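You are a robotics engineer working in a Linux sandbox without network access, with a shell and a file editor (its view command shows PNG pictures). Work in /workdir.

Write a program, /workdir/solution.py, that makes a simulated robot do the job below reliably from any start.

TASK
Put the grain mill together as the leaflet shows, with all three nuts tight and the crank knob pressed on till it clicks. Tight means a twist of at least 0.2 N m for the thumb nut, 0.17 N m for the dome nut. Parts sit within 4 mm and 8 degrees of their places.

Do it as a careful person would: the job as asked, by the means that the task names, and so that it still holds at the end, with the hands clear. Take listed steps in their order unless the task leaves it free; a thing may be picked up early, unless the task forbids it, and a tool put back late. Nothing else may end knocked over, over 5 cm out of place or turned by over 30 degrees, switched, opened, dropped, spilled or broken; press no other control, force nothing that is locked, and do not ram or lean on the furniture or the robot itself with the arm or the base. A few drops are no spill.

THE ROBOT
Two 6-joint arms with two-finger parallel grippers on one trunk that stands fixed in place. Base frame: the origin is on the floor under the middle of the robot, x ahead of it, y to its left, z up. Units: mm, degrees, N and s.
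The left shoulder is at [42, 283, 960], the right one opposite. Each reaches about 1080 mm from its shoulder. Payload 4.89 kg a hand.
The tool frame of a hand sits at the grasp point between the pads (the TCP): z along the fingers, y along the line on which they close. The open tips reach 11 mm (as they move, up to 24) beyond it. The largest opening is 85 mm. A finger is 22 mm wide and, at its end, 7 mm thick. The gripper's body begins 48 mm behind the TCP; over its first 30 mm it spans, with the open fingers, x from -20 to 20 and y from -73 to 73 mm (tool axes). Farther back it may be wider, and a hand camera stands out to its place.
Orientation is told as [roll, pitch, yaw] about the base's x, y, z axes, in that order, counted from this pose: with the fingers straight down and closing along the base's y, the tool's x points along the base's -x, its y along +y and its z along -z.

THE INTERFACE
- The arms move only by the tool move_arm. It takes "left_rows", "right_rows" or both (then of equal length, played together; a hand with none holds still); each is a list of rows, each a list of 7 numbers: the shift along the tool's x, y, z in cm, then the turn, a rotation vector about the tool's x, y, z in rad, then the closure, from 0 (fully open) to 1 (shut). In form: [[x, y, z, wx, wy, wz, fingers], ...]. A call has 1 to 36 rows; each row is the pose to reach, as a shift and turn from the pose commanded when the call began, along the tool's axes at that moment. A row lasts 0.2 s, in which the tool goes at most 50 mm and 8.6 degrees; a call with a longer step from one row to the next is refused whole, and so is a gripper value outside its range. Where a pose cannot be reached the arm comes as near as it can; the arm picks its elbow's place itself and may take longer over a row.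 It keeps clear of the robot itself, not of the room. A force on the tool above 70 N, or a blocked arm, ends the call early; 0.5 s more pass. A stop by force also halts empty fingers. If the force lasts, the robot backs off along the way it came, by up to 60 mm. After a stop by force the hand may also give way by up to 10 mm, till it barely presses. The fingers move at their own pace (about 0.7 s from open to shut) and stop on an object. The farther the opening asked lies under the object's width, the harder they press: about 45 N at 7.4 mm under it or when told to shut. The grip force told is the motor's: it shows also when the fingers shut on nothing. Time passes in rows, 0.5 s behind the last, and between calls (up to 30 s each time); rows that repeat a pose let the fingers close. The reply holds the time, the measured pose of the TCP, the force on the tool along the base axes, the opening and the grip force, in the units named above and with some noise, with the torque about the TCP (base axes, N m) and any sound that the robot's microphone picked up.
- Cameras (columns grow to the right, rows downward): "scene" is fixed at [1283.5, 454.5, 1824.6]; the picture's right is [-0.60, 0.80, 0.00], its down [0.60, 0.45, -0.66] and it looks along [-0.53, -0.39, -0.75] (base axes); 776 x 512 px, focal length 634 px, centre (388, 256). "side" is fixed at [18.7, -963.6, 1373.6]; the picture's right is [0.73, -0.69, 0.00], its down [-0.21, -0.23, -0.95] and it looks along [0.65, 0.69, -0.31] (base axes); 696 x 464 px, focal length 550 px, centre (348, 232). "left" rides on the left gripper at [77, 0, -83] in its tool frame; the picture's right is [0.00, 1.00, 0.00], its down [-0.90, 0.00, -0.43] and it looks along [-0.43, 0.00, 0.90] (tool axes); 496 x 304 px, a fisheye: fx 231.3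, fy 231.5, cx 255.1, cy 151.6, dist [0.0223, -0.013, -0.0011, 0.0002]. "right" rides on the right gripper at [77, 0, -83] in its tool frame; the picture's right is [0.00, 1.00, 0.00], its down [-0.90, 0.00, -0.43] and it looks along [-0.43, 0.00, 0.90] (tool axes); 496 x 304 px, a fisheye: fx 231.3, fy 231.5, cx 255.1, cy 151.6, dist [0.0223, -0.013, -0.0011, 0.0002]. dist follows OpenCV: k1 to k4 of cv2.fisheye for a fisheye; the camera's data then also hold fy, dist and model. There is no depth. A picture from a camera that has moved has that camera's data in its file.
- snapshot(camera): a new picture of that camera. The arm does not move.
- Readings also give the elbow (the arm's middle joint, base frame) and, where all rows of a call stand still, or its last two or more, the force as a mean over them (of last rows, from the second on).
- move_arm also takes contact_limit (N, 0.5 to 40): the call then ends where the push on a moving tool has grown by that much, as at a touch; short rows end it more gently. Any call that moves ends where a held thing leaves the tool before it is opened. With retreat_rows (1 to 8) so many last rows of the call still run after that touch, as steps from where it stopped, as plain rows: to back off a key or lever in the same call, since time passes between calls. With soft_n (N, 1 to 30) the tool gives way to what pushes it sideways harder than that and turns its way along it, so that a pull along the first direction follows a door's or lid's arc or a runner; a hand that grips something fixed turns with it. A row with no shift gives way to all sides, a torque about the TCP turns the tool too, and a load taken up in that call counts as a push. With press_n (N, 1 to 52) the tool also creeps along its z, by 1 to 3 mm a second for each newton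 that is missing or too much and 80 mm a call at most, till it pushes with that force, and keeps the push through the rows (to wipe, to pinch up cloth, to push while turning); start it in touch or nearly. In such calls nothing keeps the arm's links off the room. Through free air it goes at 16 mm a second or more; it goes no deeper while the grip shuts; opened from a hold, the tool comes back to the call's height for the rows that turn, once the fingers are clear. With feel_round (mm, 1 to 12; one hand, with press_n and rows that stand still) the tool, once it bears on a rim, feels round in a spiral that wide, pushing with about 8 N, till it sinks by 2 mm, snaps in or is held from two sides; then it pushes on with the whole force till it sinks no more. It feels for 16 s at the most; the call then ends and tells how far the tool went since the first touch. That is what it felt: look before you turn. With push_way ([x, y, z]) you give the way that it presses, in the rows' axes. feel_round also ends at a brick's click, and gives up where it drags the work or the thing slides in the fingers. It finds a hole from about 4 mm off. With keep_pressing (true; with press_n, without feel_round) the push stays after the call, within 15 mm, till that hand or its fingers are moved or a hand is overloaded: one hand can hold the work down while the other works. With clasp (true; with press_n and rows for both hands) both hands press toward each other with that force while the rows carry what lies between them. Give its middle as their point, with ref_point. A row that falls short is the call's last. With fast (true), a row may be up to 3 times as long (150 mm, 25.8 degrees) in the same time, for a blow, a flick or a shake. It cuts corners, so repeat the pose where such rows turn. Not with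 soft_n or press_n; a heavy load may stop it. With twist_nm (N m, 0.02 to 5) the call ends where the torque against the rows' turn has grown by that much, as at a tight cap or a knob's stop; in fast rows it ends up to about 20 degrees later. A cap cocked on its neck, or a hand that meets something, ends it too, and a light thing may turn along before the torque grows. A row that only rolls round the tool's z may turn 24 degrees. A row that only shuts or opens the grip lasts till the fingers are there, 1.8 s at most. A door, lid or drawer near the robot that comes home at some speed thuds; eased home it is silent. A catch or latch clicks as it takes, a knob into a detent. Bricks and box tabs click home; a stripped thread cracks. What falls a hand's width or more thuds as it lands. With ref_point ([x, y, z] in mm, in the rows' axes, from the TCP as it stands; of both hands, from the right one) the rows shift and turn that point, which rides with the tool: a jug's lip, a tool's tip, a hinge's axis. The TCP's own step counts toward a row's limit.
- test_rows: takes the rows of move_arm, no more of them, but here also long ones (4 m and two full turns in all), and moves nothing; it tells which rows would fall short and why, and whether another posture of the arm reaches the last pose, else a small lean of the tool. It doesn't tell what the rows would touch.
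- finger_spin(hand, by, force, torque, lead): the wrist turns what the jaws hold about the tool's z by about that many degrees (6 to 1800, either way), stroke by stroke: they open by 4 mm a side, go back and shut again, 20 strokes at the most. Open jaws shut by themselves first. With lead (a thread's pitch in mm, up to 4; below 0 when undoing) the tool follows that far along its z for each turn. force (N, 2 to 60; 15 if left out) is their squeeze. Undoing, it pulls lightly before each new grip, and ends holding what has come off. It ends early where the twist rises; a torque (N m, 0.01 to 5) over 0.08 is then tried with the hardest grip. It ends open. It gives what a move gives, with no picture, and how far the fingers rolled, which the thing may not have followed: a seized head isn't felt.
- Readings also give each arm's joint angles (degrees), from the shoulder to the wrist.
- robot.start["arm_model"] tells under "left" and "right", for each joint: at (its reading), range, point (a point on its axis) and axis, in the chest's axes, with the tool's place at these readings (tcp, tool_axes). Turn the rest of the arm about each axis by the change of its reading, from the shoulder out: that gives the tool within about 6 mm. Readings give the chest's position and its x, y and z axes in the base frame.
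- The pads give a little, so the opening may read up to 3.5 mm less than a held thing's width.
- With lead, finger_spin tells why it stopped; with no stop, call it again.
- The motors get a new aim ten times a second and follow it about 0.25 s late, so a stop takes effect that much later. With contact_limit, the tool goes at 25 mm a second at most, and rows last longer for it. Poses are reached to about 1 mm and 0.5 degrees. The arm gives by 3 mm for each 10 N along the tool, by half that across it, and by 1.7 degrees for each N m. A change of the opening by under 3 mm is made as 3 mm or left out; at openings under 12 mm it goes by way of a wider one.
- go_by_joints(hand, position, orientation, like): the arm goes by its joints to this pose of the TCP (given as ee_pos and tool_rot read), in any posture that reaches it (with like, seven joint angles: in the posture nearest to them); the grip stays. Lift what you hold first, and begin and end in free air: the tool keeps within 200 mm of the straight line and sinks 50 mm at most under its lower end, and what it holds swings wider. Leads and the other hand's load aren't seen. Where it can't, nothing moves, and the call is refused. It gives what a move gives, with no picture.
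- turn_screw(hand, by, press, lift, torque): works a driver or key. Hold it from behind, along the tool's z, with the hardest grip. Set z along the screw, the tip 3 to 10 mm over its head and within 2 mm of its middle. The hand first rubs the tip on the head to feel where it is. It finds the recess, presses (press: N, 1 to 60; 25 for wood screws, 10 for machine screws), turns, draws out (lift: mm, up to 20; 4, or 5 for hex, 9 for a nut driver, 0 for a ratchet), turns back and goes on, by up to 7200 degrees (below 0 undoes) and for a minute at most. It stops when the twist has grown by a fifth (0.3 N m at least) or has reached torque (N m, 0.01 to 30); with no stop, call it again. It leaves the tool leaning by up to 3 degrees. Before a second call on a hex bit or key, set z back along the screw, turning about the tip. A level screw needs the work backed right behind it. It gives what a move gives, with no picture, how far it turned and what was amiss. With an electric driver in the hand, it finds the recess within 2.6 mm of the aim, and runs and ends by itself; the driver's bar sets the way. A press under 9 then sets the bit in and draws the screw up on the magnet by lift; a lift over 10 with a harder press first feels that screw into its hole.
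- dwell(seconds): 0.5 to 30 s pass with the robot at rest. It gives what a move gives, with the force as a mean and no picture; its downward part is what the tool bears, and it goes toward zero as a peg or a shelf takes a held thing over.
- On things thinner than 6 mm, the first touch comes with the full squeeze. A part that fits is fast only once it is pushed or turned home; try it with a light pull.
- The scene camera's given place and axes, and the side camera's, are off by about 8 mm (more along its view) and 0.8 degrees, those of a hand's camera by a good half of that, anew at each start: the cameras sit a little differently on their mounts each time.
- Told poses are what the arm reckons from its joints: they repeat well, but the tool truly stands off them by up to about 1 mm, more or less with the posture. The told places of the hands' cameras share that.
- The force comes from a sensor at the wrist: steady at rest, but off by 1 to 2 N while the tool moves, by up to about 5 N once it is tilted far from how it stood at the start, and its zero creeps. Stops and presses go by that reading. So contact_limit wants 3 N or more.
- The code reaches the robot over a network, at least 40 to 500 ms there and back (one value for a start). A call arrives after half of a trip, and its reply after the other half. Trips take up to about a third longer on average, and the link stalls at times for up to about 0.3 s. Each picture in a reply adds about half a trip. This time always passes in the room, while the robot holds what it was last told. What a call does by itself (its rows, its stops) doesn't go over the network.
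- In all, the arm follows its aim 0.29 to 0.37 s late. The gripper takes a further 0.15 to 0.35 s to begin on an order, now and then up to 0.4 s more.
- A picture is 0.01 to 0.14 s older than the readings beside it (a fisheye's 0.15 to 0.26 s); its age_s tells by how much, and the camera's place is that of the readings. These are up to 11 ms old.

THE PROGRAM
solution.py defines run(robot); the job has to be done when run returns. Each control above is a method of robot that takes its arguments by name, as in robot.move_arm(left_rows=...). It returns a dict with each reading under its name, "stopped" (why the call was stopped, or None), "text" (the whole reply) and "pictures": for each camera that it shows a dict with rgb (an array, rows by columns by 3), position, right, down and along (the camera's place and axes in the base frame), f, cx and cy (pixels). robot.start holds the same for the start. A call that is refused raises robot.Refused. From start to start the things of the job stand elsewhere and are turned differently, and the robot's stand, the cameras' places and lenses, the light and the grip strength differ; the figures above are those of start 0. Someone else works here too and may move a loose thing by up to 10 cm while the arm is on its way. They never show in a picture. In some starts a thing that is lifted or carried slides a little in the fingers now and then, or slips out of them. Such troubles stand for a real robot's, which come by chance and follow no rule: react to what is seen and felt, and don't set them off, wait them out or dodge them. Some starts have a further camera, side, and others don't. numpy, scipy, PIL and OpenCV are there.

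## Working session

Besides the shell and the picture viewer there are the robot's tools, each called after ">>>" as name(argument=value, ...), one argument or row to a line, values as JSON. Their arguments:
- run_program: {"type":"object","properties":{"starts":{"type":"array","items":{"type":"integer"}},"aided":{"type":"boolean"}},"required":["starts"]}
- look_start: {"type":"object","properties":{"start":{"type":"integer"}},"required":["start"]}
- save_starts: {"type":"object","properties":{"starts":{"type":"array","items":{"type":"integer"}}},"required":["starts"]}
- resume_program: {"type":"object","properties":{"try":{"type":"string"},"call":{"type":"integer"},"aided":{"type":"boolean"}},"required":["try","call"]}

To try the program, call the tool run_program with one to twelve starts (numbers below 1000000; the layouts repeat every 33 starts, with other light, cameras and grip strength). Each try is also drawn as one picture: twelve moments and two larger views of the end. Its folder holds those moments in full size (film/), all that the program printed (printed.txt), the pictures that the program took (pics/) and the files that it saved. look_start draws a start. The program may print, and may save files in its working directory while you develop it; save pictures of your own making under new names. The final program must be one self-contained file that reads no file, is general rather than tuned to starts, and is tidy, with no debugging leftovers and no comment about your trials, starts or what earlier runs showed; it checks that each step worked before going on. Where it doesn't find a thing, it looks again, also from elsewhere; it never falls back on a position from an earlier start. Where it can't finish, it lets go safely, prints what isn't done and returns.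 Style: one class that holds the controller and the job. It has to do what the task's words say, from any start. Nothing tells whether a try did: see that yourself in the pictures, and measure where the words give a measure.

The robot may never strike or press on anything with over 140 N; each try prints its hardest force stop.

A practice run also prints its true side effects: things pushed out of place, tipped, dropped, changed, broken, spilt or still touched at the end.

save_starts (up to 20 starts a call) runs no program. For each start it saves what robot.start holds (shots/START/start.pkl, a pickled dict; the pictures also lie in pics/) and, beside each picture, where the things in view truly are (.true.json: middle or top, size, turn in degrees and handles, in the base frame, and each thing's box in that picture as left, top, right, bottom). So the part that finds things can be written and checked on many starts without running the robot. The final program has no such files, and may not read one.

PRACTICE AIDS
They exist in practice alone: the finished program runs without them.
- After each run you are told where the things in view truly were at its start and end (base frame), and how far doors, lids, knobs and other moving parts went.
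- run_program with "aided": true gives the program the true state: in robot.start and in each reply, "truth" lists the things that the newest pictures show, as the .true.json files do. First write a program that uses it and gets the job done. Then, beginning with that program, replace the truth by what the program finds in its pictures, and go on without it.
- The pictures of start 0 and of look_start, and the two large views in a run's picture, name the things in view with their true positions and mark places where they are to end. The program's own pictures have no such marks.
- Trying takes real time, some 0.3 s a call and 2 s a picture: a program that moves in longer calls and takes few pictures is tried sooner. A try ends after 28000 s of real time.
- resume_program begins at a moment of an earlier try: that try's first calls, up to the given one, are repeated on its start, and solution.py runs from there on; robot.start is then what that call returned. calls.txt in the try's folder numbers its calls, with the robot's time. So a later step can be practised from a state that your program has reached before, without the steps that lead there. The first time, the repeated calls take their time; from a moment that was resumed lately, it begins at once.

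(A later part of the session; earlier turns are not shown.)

```bash
cd /workdir; cat src/h_job.py; cat src/y_drop.py src/y_full.py
```

```text
    # ------------------------------------------------------------ nuts

    def upright_hand(self, point):
        return max(SIDE, key=lambda hand: reach_margin(hand, (point + 50 * UP, DOWN)))

    def hover_over(self, hand, part, opening, roll):
        """Brings an upright hand over a round part of the mill; gives the middle of the part's foot."""
        self.closure[hand] = closure_for(opening)
        self.travel({hand: upright(hand, part.pose[0] + (part.kind.height + 12) * UP, part.kind.width, roll)}, rest=3)
        views = [self.look(hand)]
        self.measure_mill(views)
        return np.append(self.measure(part, views, FIRM).pose[0][:2], part.pose[0][2])

    def straighten_spindle(self):
        """Pinches the spindle's tip from two ways, which brings it over the mill's middle if it leans."""
        tip = point_of(self.body.pose, (0, 0, 227))
        hand = self.upright_hand(tip)
        self.park(OTHER[hand])
        self.closure[hand] = closure_for(44)
        self.travel({hand: upright(hand, tip, 6, -45)})
        for angle in (90, 0):
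            self.set_jaws([hand], 0)
            self.set_jaws([hand], 44)
            self.roll(hand, angle, 22)

    def come_onto(self, hand, nut, roll=-155):
        """Sets the open fingers round a nut."""
        foot = self.hover_over(hand, nut, nut.kind.width + 9, roll)
        grip = upright(hand, foot + 4 * UP, nut.kind.width, roll)
        self.glide({hand: (np.append(grip[0][:2], self.aim[hand][0][2]), grip[1])}, 10)
        self.glide({hand: grip}, 4, contact_limit=8)
        if self.miss(hand, grip) > 4:
            raise Trouble(f"the fingers did not get round the {nut.name}")

    def stroke(self, hand, nut, angle, step, twist):
        """Takes a new grip on a nut and turns it; tells whether the twist was reached."""
        wide = closure_for(nut.kind.width + 9)
        back = -155 - self.wrist(hand)
        rows = [[0, 0, 0, 0, 0, np.radians(each), wide] for each in np.linspace(0, back, int(abs(back) / 23) + 2)]
        self.closure[hand] = 1.0
        self.command("move_arm", **{hand + "_rows": rows + [rows[-1], rows[-1][:6] + [1.0]]})
        self.track_aim(hand)
        if abs(self.opening(hand) - nut.kind.width) > 3.5:
            raise Trouble(f"the {nut.name} is not between the fingers")
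        thread, start = THREADS[nut.name], self.wrist(hand)
        stopped = self.roll(hand, angle, step, thread.pitch, twist_nm=twist)
        height = nut.seat[0][2] - thread.pitch * (self.wrist(hand) - start) / 360
        self.seat(nut, placed(*nut.seat[0][:2], max(height, thread.home)))
        return "torque" in (stopped or "")

    def run_down(self, hand, nut):
        """Spins a nut down its thread till it bears."""
        thread = THREADS[nut.name]
        for _ in range(int(360 / 315 * (nut.seat[0][2] - thread.home) / thread.pitch) + 4):
            if self.stroke(hand, nut, 315, 22, 0.16) and nut.seat[0][2] < thread.home + 1.5:
                break
        self.seat(nut, placed(*nut.seat[0][:2], thread.home))

    def touch_top(self, hand, top, opening):
        """Brings the fingertips from straight above onto a point; tells how high over it they touch."""
        self.set_jaws([hand], opening)
        self.glide({hand: (top + (tip_reach(opening) + 7) * UP, self.aim[hand][1])}, 10)
        if not self.shift(hand, -13 * UP, 1.3, contact_limit=4):
            raise Trouble("the fingertips touched nothing")
        return self.pose(hand)[0][2] - tip_reach(opening) - top[2]

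    def press_tight(self, hand, nut):
        """Turns a nut on a little with the fingertips pressing on its top; gives the greatest twist felt."""
        thread, felt = THREADS[nut.name], 0
        top = np.append(self.aim[hand][0][:2], nut.pose[0][2] + thread.bearing)
        self.set_jaws([hand], nut.kind.width + 9)
        self.glide({hand: (top + 38 * UP, self.aim[hand][1])}, 8)
        self.roll(hand, -20 - self.wrist(hand), 22)
        self.command("dwell", seconds=0.5)
        idle = self.state[hand + "_moment"][2]
        self.touch_top(hand, top, thread.opening)
        self.press(hand, 50, 6, keep_pressing=True)
        for _ in range(4):
            if felt < thread.twist:
                self.roll(hand, 9, 2.5, press_n=50, keep_pressing=True)
                felt = max(felt, self.state[hand + "_moment"][2] - idle)
        self.shift(hand, 20 * UP, 6)
        self.track_aim(hand)
        return felt

    def tighten(self, hand, nut):
        """Twists a nut tight from above, as a grip on its sides slips too early."""
        thread, felt = THREADS[nut.name], 0
        for _ in range(4):
            felt = max(felt, self.press_tight(hand, nut))
            if felt > thread.twist:
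                return
        if felt < thread.tight:
            raise Trouble(f"the {nut.name} is not tight")

    def screw_on(self, name, tighten):
        """Runs a thumb nut down, and tightens it if that is asked."""
        nut = self.parts[name]
        hand = self.upright_hand(nut.pose[0])
        self.park(OTHER[hand])
        self.come_onto(hand, nut)
        self.run_down(hand, nut)
        if tighten:
            self.tighten(hand, nut)
        self.let_go(hand)

    def block_crank(self, hand):
        """Puts shut fingers into the crank's way, so that the spindle cannot turn along; gives where it will rest."""
        bearings = SIDE[hand] * 110 + np.arange(-45.0, 46, 5)
        matrices = rot_z(bearings) @ rot_y(45) @ rot_z(180) @ DOWN
        poses = self.body.pose[0] + apply(rot_z(bearings), vec(86, 0, 203)) - tip_reach(0) * matrices[:, :, 2], matrices
        free = abs(wrap(bearings - yaw_of(self.parts["crank"].pose[1]))) > 30
        score = self.rate(hand, poses, (0,), self.blocks(), 40, free) - abs(bearings - SIDE[hand] * 110) / 30
        if score.max() == -np.inf:
            raise Trouble("the crank cannot be held")
        self.closure[hand] = 1.0
        self.travel({hand: (poses[0][score.argmax()], matrices[score.argmax()])})
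        return bearings[score.argmax()] + 17

    def turn_crank_to(self, yaw):
        """Counts the crank, and the knob if it is on, as pointing so in the mill's frame."""
        crank, knob = self.parts["crank"], self.parts["knob"]
        self.seat(crank, placed(*crank.seat[0], yaw))
        if knob.seat is not None:
            self.seat(knob, compose(crank.seat, placed(PIN, 0, 8)))

    def find_crank(self):
        crank, nut = self.parts["crank"], self.parts["dome nut"]
        views = self.inspect(self.nearest_hand(nut.pose[0]), [nut.pose[0]] * 2, 190, without=["dome nut"])
        self.measure_mill(views)
        self.measure_spin(crank, views, range(0, 360, 6))
        self.turn_crank_to(yaw_of(crank.seat[1]))

    def screw_on_dome_nut(self):
        nut = self.parts["dome nut"]
        hand = self.upright_hand(nut.pose[0])
        self.find_crank()
        self.park(hand)
        rest = self.block_crank(OTHER[hand])
        self.come_onto(hand, nut)
        self.run_down(hand, nut)
        self.tighten(hand, nut)
        self.let_go(hand)
        self.turn_crank_to(rest - yaw_of(self.body.pose[1]))
        self.park(OTHER[hand])
        self.find_crank()

    # ------------------------------------------------------------ crank, knob and tray

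    def press_knob(self):
        """Presses the knob onto its pin till it clicks."""
        knob = self.parts["knob"]
        hand = self.upright_hand(knob.pose[0])
        self.park(OTHER[hand])
        top = self.hover_over(hand, knob, 40, 0) + knob.kind.height * UP
        height = self.touch_top(hand, top, 0)
        clicked = False
        for force in (28, 42):
            if not clicked:
                self.press(hand, force, 10)
                clicked = "heard" in self.state["text"]
        self.shift(hand, 14 * UP, 8)
        self.track_aim(hand)
        if not clicked and min(height, self.touch_top(hand, top, 0)) > -1.3:
            raise Trouble("the knob did not click")
        self.seat(knob, compose(self.parts["crank"].seat, placed(PIN, 0, 8)))
        self.closure[hand] = closure_for(40)

    def set_crank(self):
        """Turns the crank by its nut till it points as the leaflet shows."""
        nut = self.parts["dome nut"]
        for left in (4, 3, 2, 1, 0):
            self.find_crank()
            off = yaw_of(self.parts["crank"].seat[1])
            if abs(off) < (3.5 if left else 7):
                return
            if left:
                hand = self.upright_hand(nut.pose[0])
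                self.park(OTHER[hand])
                self.come_onto(hand, nut, -off / 2)
                self.set_jaws([hand], 0)
                self.roll(hand, off, 8)
                self.let_go(hand)
                self.turn_crank_to(0)
                self.shift(hand, 50 * UP)
        self.undone.append("the crank does not point as in the leaflet")

    def slide_tray_in(self):
        """Takes the tray by a wall and slides it into the body, that wall's corner first, as far as the fingers allow."""
        tray = self.parts["tray"]
        self.look_at(self.body)
        hand = self.pick(tray)
        side = np.sign(inverse(self.held[hand].pose)[0][0])
        corner = side * 48, 76.8, 0

        def holding(across, depth, up, yaw):
            """The tool pose with that corner so far outward and inward from its place at the body's face."""
            place = compose(self.body.pose, placed(side * (48 + across), depth - 75, 12 + up, side * yaw))
            return self.holding_at(hand, compose(place, inverse(placed(*corner))))

        def move(across, depth, up, yaw, pace, **options):
            """Goes there; tells how deep in the corner is then."""
            self.glide({hand: holding(across, depth, up, yaw)}, pace, **options)
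            return seen_from(self.body.pose, point_of(self.held_pose(hand), corner))[1] + 75

        for _ in range(3):
            self.travel({hand: holding(-6, -16, 0, 9)}, rest=3)
            self.look(hand)
            for up in (0, 2.5, -2.5, 5, -5, 7.5):
                move(-6, -7, up, 9, 8)
                if move(-6, 10, up, 9, 1.5, contact_limit=5) < 6:
                    continue
                move(2, 10, up, 9, 3, contact_limit=6)
                move(2, 22, up, 4, 1.5, contact_limit=6)
                if any(move(0, 66, up / 2, 0, 2.5, contact_limit=limit) > least for limit, least in ((6, 55), (6, 45), (8, 32))):
                    self.release(hand)
                    self.seat(tray, placed(0, seen_from(self.body.pose, tray.pose[0])[1], 10))
                    return
                move(0, 8, up, 7, 4)
            move(-6, -16, 0, 9, 8)
        raise Trouble("the tray does not go into the body")

    def measure_tray(self):
        """Tells by sight how far the tray stands out of its home."""
        tray = self.parts["tray"]
        found = self.measure(tray, self.look_at(tray), (2, 6, 2, 4, 4, 3), spread=5)
        if found.score < 0.2:
            tray.seat, tray.pose, tray.lost_at = None, None, tray.pose[0]
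            raise Trouble("the tray is not in the body")
        self.seat(tray, placed(0, min(seen_from(self.body.pose, found.pose[0])[1], TRAY_HOME), 10))
        return TRAY_HOME - tray.seat[0][1]

    def push_tray_home(self):
        """Pushes the tray in by its knob with shut fingertips, till it stops."""
        tray, inward = self.parts["tray"], self.body.pose[1][:, 1]
        matrices = np.array([self.body.pose[1] @ rot_z(-90) @ rot_y(45) @ rot_z(spin) @ DOWN for spin in (0, 180)])
        poses = point_of(tray.pose, (0, -105, 13)) - tip_reach(0) * matrices[:, :, 2], matrices
        scores = {hand: self.rate(hand, poses, (0,), self.blocks(), 40) - np.linalg.norm(self.aim[hand][0] - poses[0][0]) / 200
                  for hand in SIDE}
        hand = max(SIDE, key=lambda hand: scores[hand].max())
        self.park(OTHER[hand])
        self.closure[hand] = 1.0
        start = poses[0][scores[hand].argmax()], matrices[scores[hand].argmax()]
        self.travel({hand: start})
        home = start[0] + (19.7 + TRAY_HOME - tray.seat[0][1]) * inward
        self.glide({hand: (home - 9 * inward, start[1])}, 4, contact_limit=6)
        for limit in (6, 8, 8):
            stopped = self.glide({hand: (home + 7 * inward, start[1])}, 1.3, contact_limit=limit)
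            short = (home - self.pose(hand)[0]) @ inward
            if short < 2.5:
                break
        self.shift(hand, -25 * inward, 10)
        self.seat(tray, placed(0, TRAY_HOME - max(short, 0), 10))
        self.closure[hand] = closure_for(40)
        if short > 2.5 or not stopped:
            raise Trouble("the tray did not come home")

    # ------------------------------------------------------------ the job

    def attempt(self, action, *arguments):
        """Does a piece of the job, starting it afresh when something goes wrong."""
        for left in range(5, -1, -1):
            try:
                if self.mill_lost:
                    self.find_mill_again()
                return action(*arguments)
            except (Trouble, self.robot.Refused) as trouble:
                print(trouble)
                self.come_clear()
                if not left:
                    raise Trouble(str(trouble)) from trouble

    def come_clear(self):
        for hand in SIDE:
            for _ in range(2):
                try:
                    self.let_go(hand)
                    self.park(hand)
                    break
                except (Trouble, self.robot.Refused) as trouble:
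                    print(trouble)

    def mount_part(self, name):
        """Puts a part in, unless it is in already, and checks that it sits."""
        part = self.parts[name]
        if part.seat is None:
            self.put_in(name)
        if name == "crank":
            self.seat(part, (part.seat[0], rot_z(yaw_of(part.seat[1])) @ rot_y(6)))
        views, seen = self.check_seat(part)
        if name == "runner stone":
            self.measure_spin(part, views, range(0, 90, 9), (vec(0, 0, 22), 9))
        if name == "knob":
            self.seat(part, placed(*seen_from(self.body.pose, seen[0])[:2], part.seat[0][2]))

    def mount_bridge(self):
        if self.parts["bridge"].seat is None:
            self.straighten_spindle()
        self.mount_part("bridge")

    def mount_thumb_nut(self, name, tighten):
        self.mount_part(name)
        self.screw_on(name, tighten)
        self.check_seat(self.parts[name])

    def mount_dome_nut(self):
        self.mount_part("dome nut")
        self.screw_on_dome_nut()
        self.check_seat(self.parts["dome nut"])

    def mount_knob(self):
        over = point_of(self.parts["crank"].pose, (PIN, 0, 92)), DOWN
        if max(reach_margin(hand, over) for hand in SIDE) < 8:
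            self.set_crank()
        self.mount_part("knob")
        self.press_knob()

    def mount_tray(self):
        if self.parts["tray"].seat is None:
            self.slide_tray_in()
        self.measure_tray()
        self.push_tray_home()
        if self.measure_tray() > 3.5:
            raise Trouble("the tray is not home")

    def pieces(self):
        """The job in the leaflet's order: what each piece does, and how."""
        def mount(*names):
            return [(f"fit the {name}", self.mount_part, name) for name in names]

        return [("find the parts", self.take_stock), ("find the body's opening", self.find_front),
                ("set the body right", self.site_mill),
                *mount("bed stone", "spring", "runner stone", "spindle", "feed cone", "casing", "hopper"),
                ("fit the bridge", self.mount_bridge),
                ("run the first thumb nut down", self.mount_thumb_nut, "first thumb nut", False),
                ("tighten the second thumb nut", self.mount_thumb_nut, "second thumb nut", True),
                ("tighten the first thumb nut", self.mount_thumb_nut, "first thumb nut", True),
                *mount("bushing", "collar", "crank"),
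                ("tighten the dome nut", self.mount_dome_nut), ("press the knob on", self.mount_knob),
                ("set the crank", self.set_crank), ("slide the tray in", self.mount_tray),
                ("check the crank", self.set_crank)]

    def run(self):
        pieces = self.pieces()
        try:
            while pieces:
                self.attempt(*pieces[0][1:])
                pieces.pop(0)
        except Trouble:
            self.undone += [piece[0] for piece in pieces]
        self.come_clear()
        print("Not done: " + "; ".join(self.undone) if self.undone else "The mill is put together.")
class Drop(Dev):
    target=None
    def nominal(s,name): return s.body.pose if name=='body' else s.seat_of(STEPS[name])
    def seat_of(s,step): return compose(s.nominal(step.on),step.seat)
    def plan_move(s,part):
        on=s.parts[STEPS[part.name].on]; old=on.seat
        if part is s.target and on is not s.body: on.seat=placed()
        try: return super().plan_move(part)
        finally: on.seat=old
    def drop(s,name,rng):
        part=s.target=s.parts[name]; step=STEPS[name]; hand=s.pick(part); hold=s.held[hand]
        over=s.holding_at(hand,compose(s.seat_of(step),placed(yaw=s.best_spin(hand,step))),step.rise)
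        P,Mx=s.paced({hand:s.route(hand,over)},0)[hand]
        shift,matrix=compose(inverse(s.aim[hand]),(P[:9],Mx[:9])); k=int(rng.integers(0,4))
        f=[1.0]*k+[closure_for(hold.width+5)]*3+[1.0]*9
        n=min(k+5,len(shift)); rows=np.column_stack([shift/10,np.radians(turn_of(matrix)),f[:len(shift)]])[:n]
        s.held[hand]=None; s.command('move_arm',**{hand+'_rows':rows.tolist()}); s.track_aim(hand)
        part.pose,part.lost_at=None,compose(s.pose(hand),hold.pose)[0]
        s.note('DROP',name,'row',k,'from',r1(hold.origin[0],0),'lost at',r1(part.lost_at,0)); s.come_clear()
    def true(s,name):
        return [(t['centre'],t['tilt']) for n,t in s.seen.items() if PART_KINDS.get(n)==PART_KINDS[name]]
    def test(s,names,rng):
        for name in names:
            if s.calls>560: break
            s.note('== test',name); s.piece+=1
            try: s.drop(name,rng)
            except (Trouble,s.robot.Refused) as e: s.note('RESULT',name,'nodrop',e); s.come_clear(); continue
            c0=s.calls; part=s.parts[name]
            for k in range(2):
                try:
                    hand=s.pick(part); s.look(hand); s.note('RESULT',name,'OK',s.calls-c0,s.true(name),s.err(name,s.held_pose(hand))); s.come_clear(); break
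                except (Trouble,s.robot.Refused) as e:
                    s.come_clear()
                    if k or 'not found' in str(e) or 'no room' in str(e): s.note('RESULT',name,'FAIL',s.calls-c0,e,s.true(name)); break
            s.dump()
def run(robot):
    j=Drop(robot); j.until=3
    rng=np.random.default_rng(int(abs(robot.start['left_ee_pos'][0]*1000+robot.start['right_ee_pos'][1]*77)))
    try:
        j.run(); names=list(STEPS); rng.shuffle(names); j.test(names,rng)
    finally: j.dump()
def run(robot):
    j=Dev(robot)
    try: j.run()
    finally: j.dump()
```

```bash
cd /workdir; cat src/a_geom.py; cat src/d_fit.py
```

```text
"""Assembles the hand grain mill with two arms, seeing through the hand cameras."""
from itertools import product
from types import SimpleNamespace as Record

import cv2
import numpy as np
from scipy.optimize import least_squares, linear_sum_assignment
from scipy.spatial.transform import Rotation

# Units: mm, N, degrees. A pose is a pair (position, rotation matrix).
COUNTER = 915.0
MAT = COUNTER + 8
SIDE = {"left": 1, "right": -1}
OTHER = {"left": "right", "right": "left"}
UP = np.array([0.0, 0.0, 1.0])
DOWN = np.diag([-1.0, 1.0, -1.0])
FULL_OPENING = 85.3
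ARM_SPAN = 812.0
PARKED = {hand: (np.array([420.0, 490 * side, 1180]), DOWN) for hand, side in SIDE.items()}


# ---------------------------------------------------------------- geometry

def vec(*values):
    return np.array(values, float)


def unit(v):
    return v / np.maximum(np.linalg.norm(v, axis=-1, keepdims=True), 1e-9)


def turn(vector):
    """Rotation matrices of rotation vectors given in degrees."""
    vector = np.asarray(vector, float)
    flat = Rotation.from_rotvec(vector.reshape(-1, 3), degrees=True).as_matrix()
    return flat.reshape(vector.shape + (3,))


def turn_of(matrix):
    return Rotation.from_matrix(matrix).as_rotvec(degrees=True)


def rot_y(angle):
    return turn(np.multiply.outer(angle, [0, 1, 0]))


def rot_z(angle):
    return turn(np.multiply.outer(angle, UP))


def wrap(angle, period=360):
    return (angle + period / 2) % period - period / 2


def apply(matrix, v):
    return np.einsum("...ij,...j->...i", matrix, v)


def compose(a, b):
    return a[0] + apply(a[1], b[0]), a[1] @ b[1]


def inverse(pose):
    back = np.swapaxes(pose[1], -1, -2)
    return -apply(back, pose[0]), back


def raised(pose, height):
    return pose[0] + np.multiply.outer(height, UP), pose[1]


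def carried(pose, points):
    """Points of a frame in the frame's parent; both may be stacks."""
    return pose[0][..., None, :] + points @ np.swapaxes(pose[1], -1, -2)


def slant(matrix):
    """Angle between a frame's z and the vertical, upward."""
    return np.degrees(np.arccos(np.clip(matrix[..., 2, 2], -1, 1)))


def angle_between(a, b):
    return np.degrees(np.arccos(np.clip((unit(a) * unit(b)).sum(-1), -1, 1)))


def split_turn(matrix):
    """Splits a rotation into a yaw, followed by a tilt (a level rotation vector)."""
    tilt = unit(np.cross(UP, matrix[:, 2])) * slant(matrix)
    rest = turn(-tilt) @ matrix
    return np.degrees(np.arctan2(rest[1, 0], rest[0, 0])), tilt


def yaw_of(matrix):
    return split_turn(matrix)[0]


def levelled(pose):
    """The same pose of a round thing, spun about its own z till its y is level."""
    x, y, _ = pose[1][:, 2]
    return pose[0], rot_z(np.degrees(np.arctan2(y, x))) @ rot_y(slant(pose[1]))


def spun(poses, spins):
    """A stack of the poses, each spun about its own z by each of the angles."""
    return (np.repeat([pose[0] for pose in poses], len(spins), 0), np.vstack([pose[1] @ rot_z(spins) for pose in poses]))


def placed(x=0.0, y=0.0, z=0.0, yaw=0.0):
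    return vec(x, y, z), rot_z(yaw)


def point_of(pose, point):
    return pose[0] + pose[1] @ np.asarray(point, float)


def circle(radius, height, count):
    angle = np.arange(count) * 2 * np.pi / count
    return np.column_stack([radius * np.cos(angle), radius * np.sin(angle), np.full(count, float(height))])


# ---------------------------------------------------------------- the arms

def arm_posture(hand, pose):
    """Inverse kinematics: how far the arm is stretched, its wrist's angles and joints' places."""
    side, (position, matrix) = SIDE[hand], pose
    shoulder = vec(60, 420 * side, 960)
    along = matrix[..., 2]
    wrist = position - 242 * along
    x, y = np.moveaxis((wrist - shoulder)[..., :2], -1, 0)
    heading = np.arctan2(y, x) + side * np.arcsin(np.minimum(133.3 / np.hypot(x, y), 1))
    normal = np.stack([-np.sin(heading), np.cos(heading), 0 * heading], -1)
    link = unit(np.cross(along, normal))
    inner = wrist - 100 * link
    forearm = inner + 133.3 * side * normal
    roll = np.arctan2((link * matrix[..., 1]).sum(-1), -(link * matrix[..., 0]).sum(-1))
    return Record(span=np.linalg.norm(forearm - shoulder, axis=-1), roll=np.degrees(roll),
                  skew=np.degrees(np.arcsin(np.clip((along * normal).sum(-1), -1, 1))),
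                  pitch=np.degrees(np.arcsin(link[..., 2])),
                  joints=np.stack([wrist, inner, forearm], -2))


def reach_margin(hand, pose):
    """Room, in about mm, between a tool pose and the arm's limits or the other, parked hand; below zero it is out of reach."""
    arm = arm_posture(hand, pose)
    apart = np.linalg.norm((np.concatenate([pose[0][..., None, :], arm.joints], -2) - PARKED[OTHER[hand]][0])[..., :2], axis=-1)
    return np.min([ARM_SPAN - arm.span, arm.span - 330, 2 * (170 - abs(arm.roll)),
                   2 * (66 - abs(arm.skew)), 2 * (arm.pitch + 55), apart.min(-1) - 210], axis=0)


def nearer_hand(point):
    return "left" if point[1] > 0 else "right"


def tip_reach(opening):
    """How far the fingertips stand beyond the TCP."""
    return np.sqrt(57.15 ** 2 - (opening / 2 - 5.6) ** 2) - 32.5


def closure_for(opening):
    return float(np.clip(1 - opening / FULL_OPENING, 0, 1))


def upright(hand, tips, opening, roll):
    """The tool pose that points straight down with the fingertips at a point and the wrist rolled so."""
    position = tips + tip_reach(opening) * UP
    return position, DOWN @ rot_z(roll - arm_posture(hand, (position, DOWN)).roll)


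def strain(matrices):
    """How awkward it is to pick something up with the tool leaning so, or with one finger lower than the other."""
    return (slant(matrices @ DOWN) / 40) ** 2 + (matrices[..., 2, 1] / 0.14) ** 2


def backed_off(pose, distance):
    """A tool pose drawn up from a grip, in the plane between the fingers."""
    return pose[0] + distance * unit(UP - pose[1][:, 1] * pose[1][2, 1]), pose[1]


def gripper_balls(opening):
    """The gripper as balls (x, y, z, radius) in the tool frame; the first twelve are the fingertips."""
    half, tip = opening / 2, tip_reach(opening)
    swing = 0.585 - np.arcsin((half - 5.6) / 57.15)
    corner = vec(30.6 + 32 * np.cos(swing), -83.4 + 32 * np.sin(swing))
    side = [(x, half + 3.5, tip - z, 3.5) for x in (-8, 0, 8) for z in (3.2, 9)]
    tips = len(side)
    side += [(x, half + 5.3, tip - z, 5.3) for x in (-6, 6) for z in (16, 24, 32)]
    side += [(x, half + 14, tip - 42, 8) for x in (-6, 6)]
    side += [(x, y, z, 6) for x in (-13.5, 13.5) for y, z in np.linspace((12.7, -77), (half + 7, tip - 44), 6)]
    side += [(x, y, z, 9) for x in (-5, 5) for y, z in np.linspace((half + 24, tip - 52), corner, 4)]
    side += [(x, y, -54, 6) for x in (-14, 14) for y in (6, 18)]
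    side += [(0, y, -z, 20) for y in (8, 22) for z in (68, 85, 100)]
    side = np.array(side, float)
    mirror = side * [1, -1, 1, 1]
    body = [(0, 0, -z, 43) for z in (128, 155, 185, 215)]
    body += [(-40, 0, -97, 21), (-40, 0, -112, 21), (83, 0, -100, 27), (55, 0, -118, 15)]
    return np.vstack([side[:tips], mirror[:tips], side[tips:], mirror[tips:], body])


def hand_balls(hand, pose, balls):
    """Centres and radii of the tool's balls and the wrist's housings at these tool poses."""
    centres = np.concatenate([carried(pose, balls[:, :3]), arm_posture(hand, pose).joints], -2)
    return centres, np.append(balls[:, 3], [58, 58, 58])


# ---------------------------------------------------------------- obstacles

def block(centre, top, half=(0, 0), yaw=0, radius=0, hollow=0):
    """An upright prism that is solid below its top: a box, a disc or a ring."""
    ring, wall = ((radius + hollow) / 2, (radius - hollow) / 2) if hollow else (0, radius)
    return [centre[0], centre[1], np.radians(yaw), half[0], half[1], ring, wall, top]


COUNTER_BLOCK = block((700, 0), COUNTER, half=(2000, 2000), radius=5)


def block_offsets(blocks, centres):
    """For each point and block, the level distance to the block and the height over its top."""
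    x, y, yaw, half_x, half_y, ring, wall, top = np.asarray(blocks, np.float32).T
    centres = centres.astype(np.float32)
    dx, dy = centres[..., :1] - x, centres[..., 1:2] - y
    u = np.maximum(abs(dx * np.cos(yaw) + dy * np.sin(yaw)) - half_x, 0)
    v = np.maximum(abs(dy * np.cos(yaw) - dx * np.sin(yaw)) - half_y, 0)
    return abs(np.sqrt(u * u + v * v) - ring) - wall, centres[..., 2:] - top


def gaps(blocks, centres, radii):
    """Each ball's distance to the nearest block."""
    aside, above = block_offsets(blocks, centres)
    outside = np.sqrt(np.maximum(aside, 0) ** 2 + np.maximum(above, 0) ** 2)
    return (outside + np.minimum(np.maximum(aside, above), 0)).min(-1) - radii


def lift_needed(blocks, centres, radii):
    """How far a set of balls must rise (or may sink) to clear all blocks."""
    aside, above = block_offsets(blocks, centres)
    room = radii[:, None] ** 2 - np.maximum(aside, 0) ** 2
    return np.where(room > 0, np.sqrt(np.maximum(room, 0)) - above, -1e4).max((-2, -1))


# ---------------------------------------------------------------- fitting shapes to views

PROBES = np.arange(-10, 11) / 2
FAINT = 0.35


def edge_matches(shape, pose, view, eye, spread):
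    """For each edge point that shows: its place, its normal per pixel, the picture's edge's offset and strength."""
    points, directions, shown = outline(shape, seen_from(pose, eye[0])[None])
    points, directions = carried(pose, points[shown]), directions[shown] @ pose[1].T
    whole = len(points)
    if whole:
        clear = sample(view.clear, to_pixels(view.lens, eye, points)[None], cv2.INTER_NEAREST)[0] > 0
        points, directions = points[clear], directions[clear]
    if len(points) < 4:
        return None
    rays = points - eye[0]
    pixel = np.linalg.norm(rays, axis=1, keepdims=True) / view.lens.focal[0]
    normals = unit(np.cross(rays, directions))
    probes = points[:, None] + (normals * pixel)[:, None] * PROBES[:, None] * max(spread / 2, 1)
    along = (unit(np.cross(normals, rays)) * pixel)[:, None]
    before, middle, after = (sample(view.shade, to_pixels(view.lens, eye, probes + k * along), cv2.INTER_CUBIC)
                             for k in (-1, 0, 1))
    colours = (before + middle + after) / 3
    slope = np.linalg.norm(colours[:, 2:] - colours[:, :-2], axis=-1)
    drift = np.linalg.norm(after - before, axis=-1)[:, 2:-2] / 2
    left, peak, right = slope[:, :-2], slope[:, 1:-1], slope[:, 2:]
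    offsets = (PROBES[2:-2] + (right - left) / 4 / np.maximum(2 * peak - left - right, 1e-6)) * max(spread / 2, 1)
    strength = np.where((peak >= left) & (peak > right), peak ** 2 / (peak ** 2 + 3 * drift ** 2 + FAINT ** 2), 0)
    best = (strength * peak ** 0.3 * np.exp(-0.5 * (offsets / spread) ** 2)).argmax(1)[:, None]
    offsets, strength = (np.take_along_axis(a, best, 1)[:, 0] for a in (offsets, strength))
    return Record(points=points, normals=normals / pixel, offsets=np.where(strength > 0, offsets, 0), strength=strength,
                  share=len(points) / whole)


def hover_height(shape, pose, ground):
    """How far a shape floats over the ground's blocks; below zero, how far it is sunk into them."""
    aside, above = block_offsets(ground, carried(pose, shape.cloud))
    return np.clip(0, above[aside < 1.5].min(), above[aside < -1.5].min())


def resting_offset(shape, matrix):
    """Where a shape's origin is, from a spot on the ground, when it rests on that spot turned so."""
    return np.append(-(matrix @ shape.centre)[:2], -(shape.cloud @ matrix[2]).min())


def fit(shape, pose, sights, slack, anchor=None, ground=None, spreads=(2.5, 2, 1.5, 1, 1)):
    """Moves a shape till its edges lie on those of the views, given as pairs (view, eye).

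    Slack tells how far (3 shifts, 3 turns) the pose may stray from the anchor, or from resting on the ground."""
    anchor = anchor or pose
    centre, matrix = pose[0] + pose[1] @ shape.centre, pose[1]
    home = anchor[0] + anchor[1] @ shape.centre
    stiffness = np.diag(1 / vec(*slack) ** 2)
    for spread in spreads:
        matches = [edge_matches(shape, (centre - matrix @ shape.centre, matrix), view, eye, spread) for view, eye in sights]
        matches = [match for match in matches if match]
        if not matches:
            break
        rows = np.vstack([np.hstack([m.normals, np.radians(np.cross(m.points - centre, m.normals))]) for m in matches])
        offsets = np.concatenate([m.offsets for m in matches])
        trust = np.concatenate([m.strength * min(1, 50 / len(m.points)) for m in matches]) / 0.4 ** 2
        if ground is not None:
            home[2] = centre[2] - hover_height(shape, (centre - matrix @ shape.centre, matrix), ground)
        pull = stiffness @ np.append(home - centre, turn_of(anchor[1] @ matrix.T))
        step = np.zeros(6)
        for width in (spread, spread / 1.5, spread / 2):
            weighted = rows.T * trust / (1 + ((offsets - rows @ step) / width) ** 2)
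            step = np.linalg.solve(weighted @ rows + stiffness, weighted @ offsets + pull)
        centre, matrix = centre + step[:3], turn(step[3:]) @ matrix
    return centre - matrix @ shape.centre, matrix


def edge_score(shape, pose, sights):
    """The share of a shape's edges that the views bear out."""
    matches = [m for m in (edge_matches(shape, pose, view, eye, 1) for view, eye in sights) if m]
    return (sum(m.share * np.mean(m.strength * np.exp(-0.5 * (m.offsets / 0.7) ** 2)) for m in matches)
            / (sum(m.share for m in matches) + 0.1))


def edges_in_view(shape, pose, sights):
    return sum(len(m.points) for m in (edge_matches(shape, pose, view, eye, 1) for view, eye in sights) if m)
```

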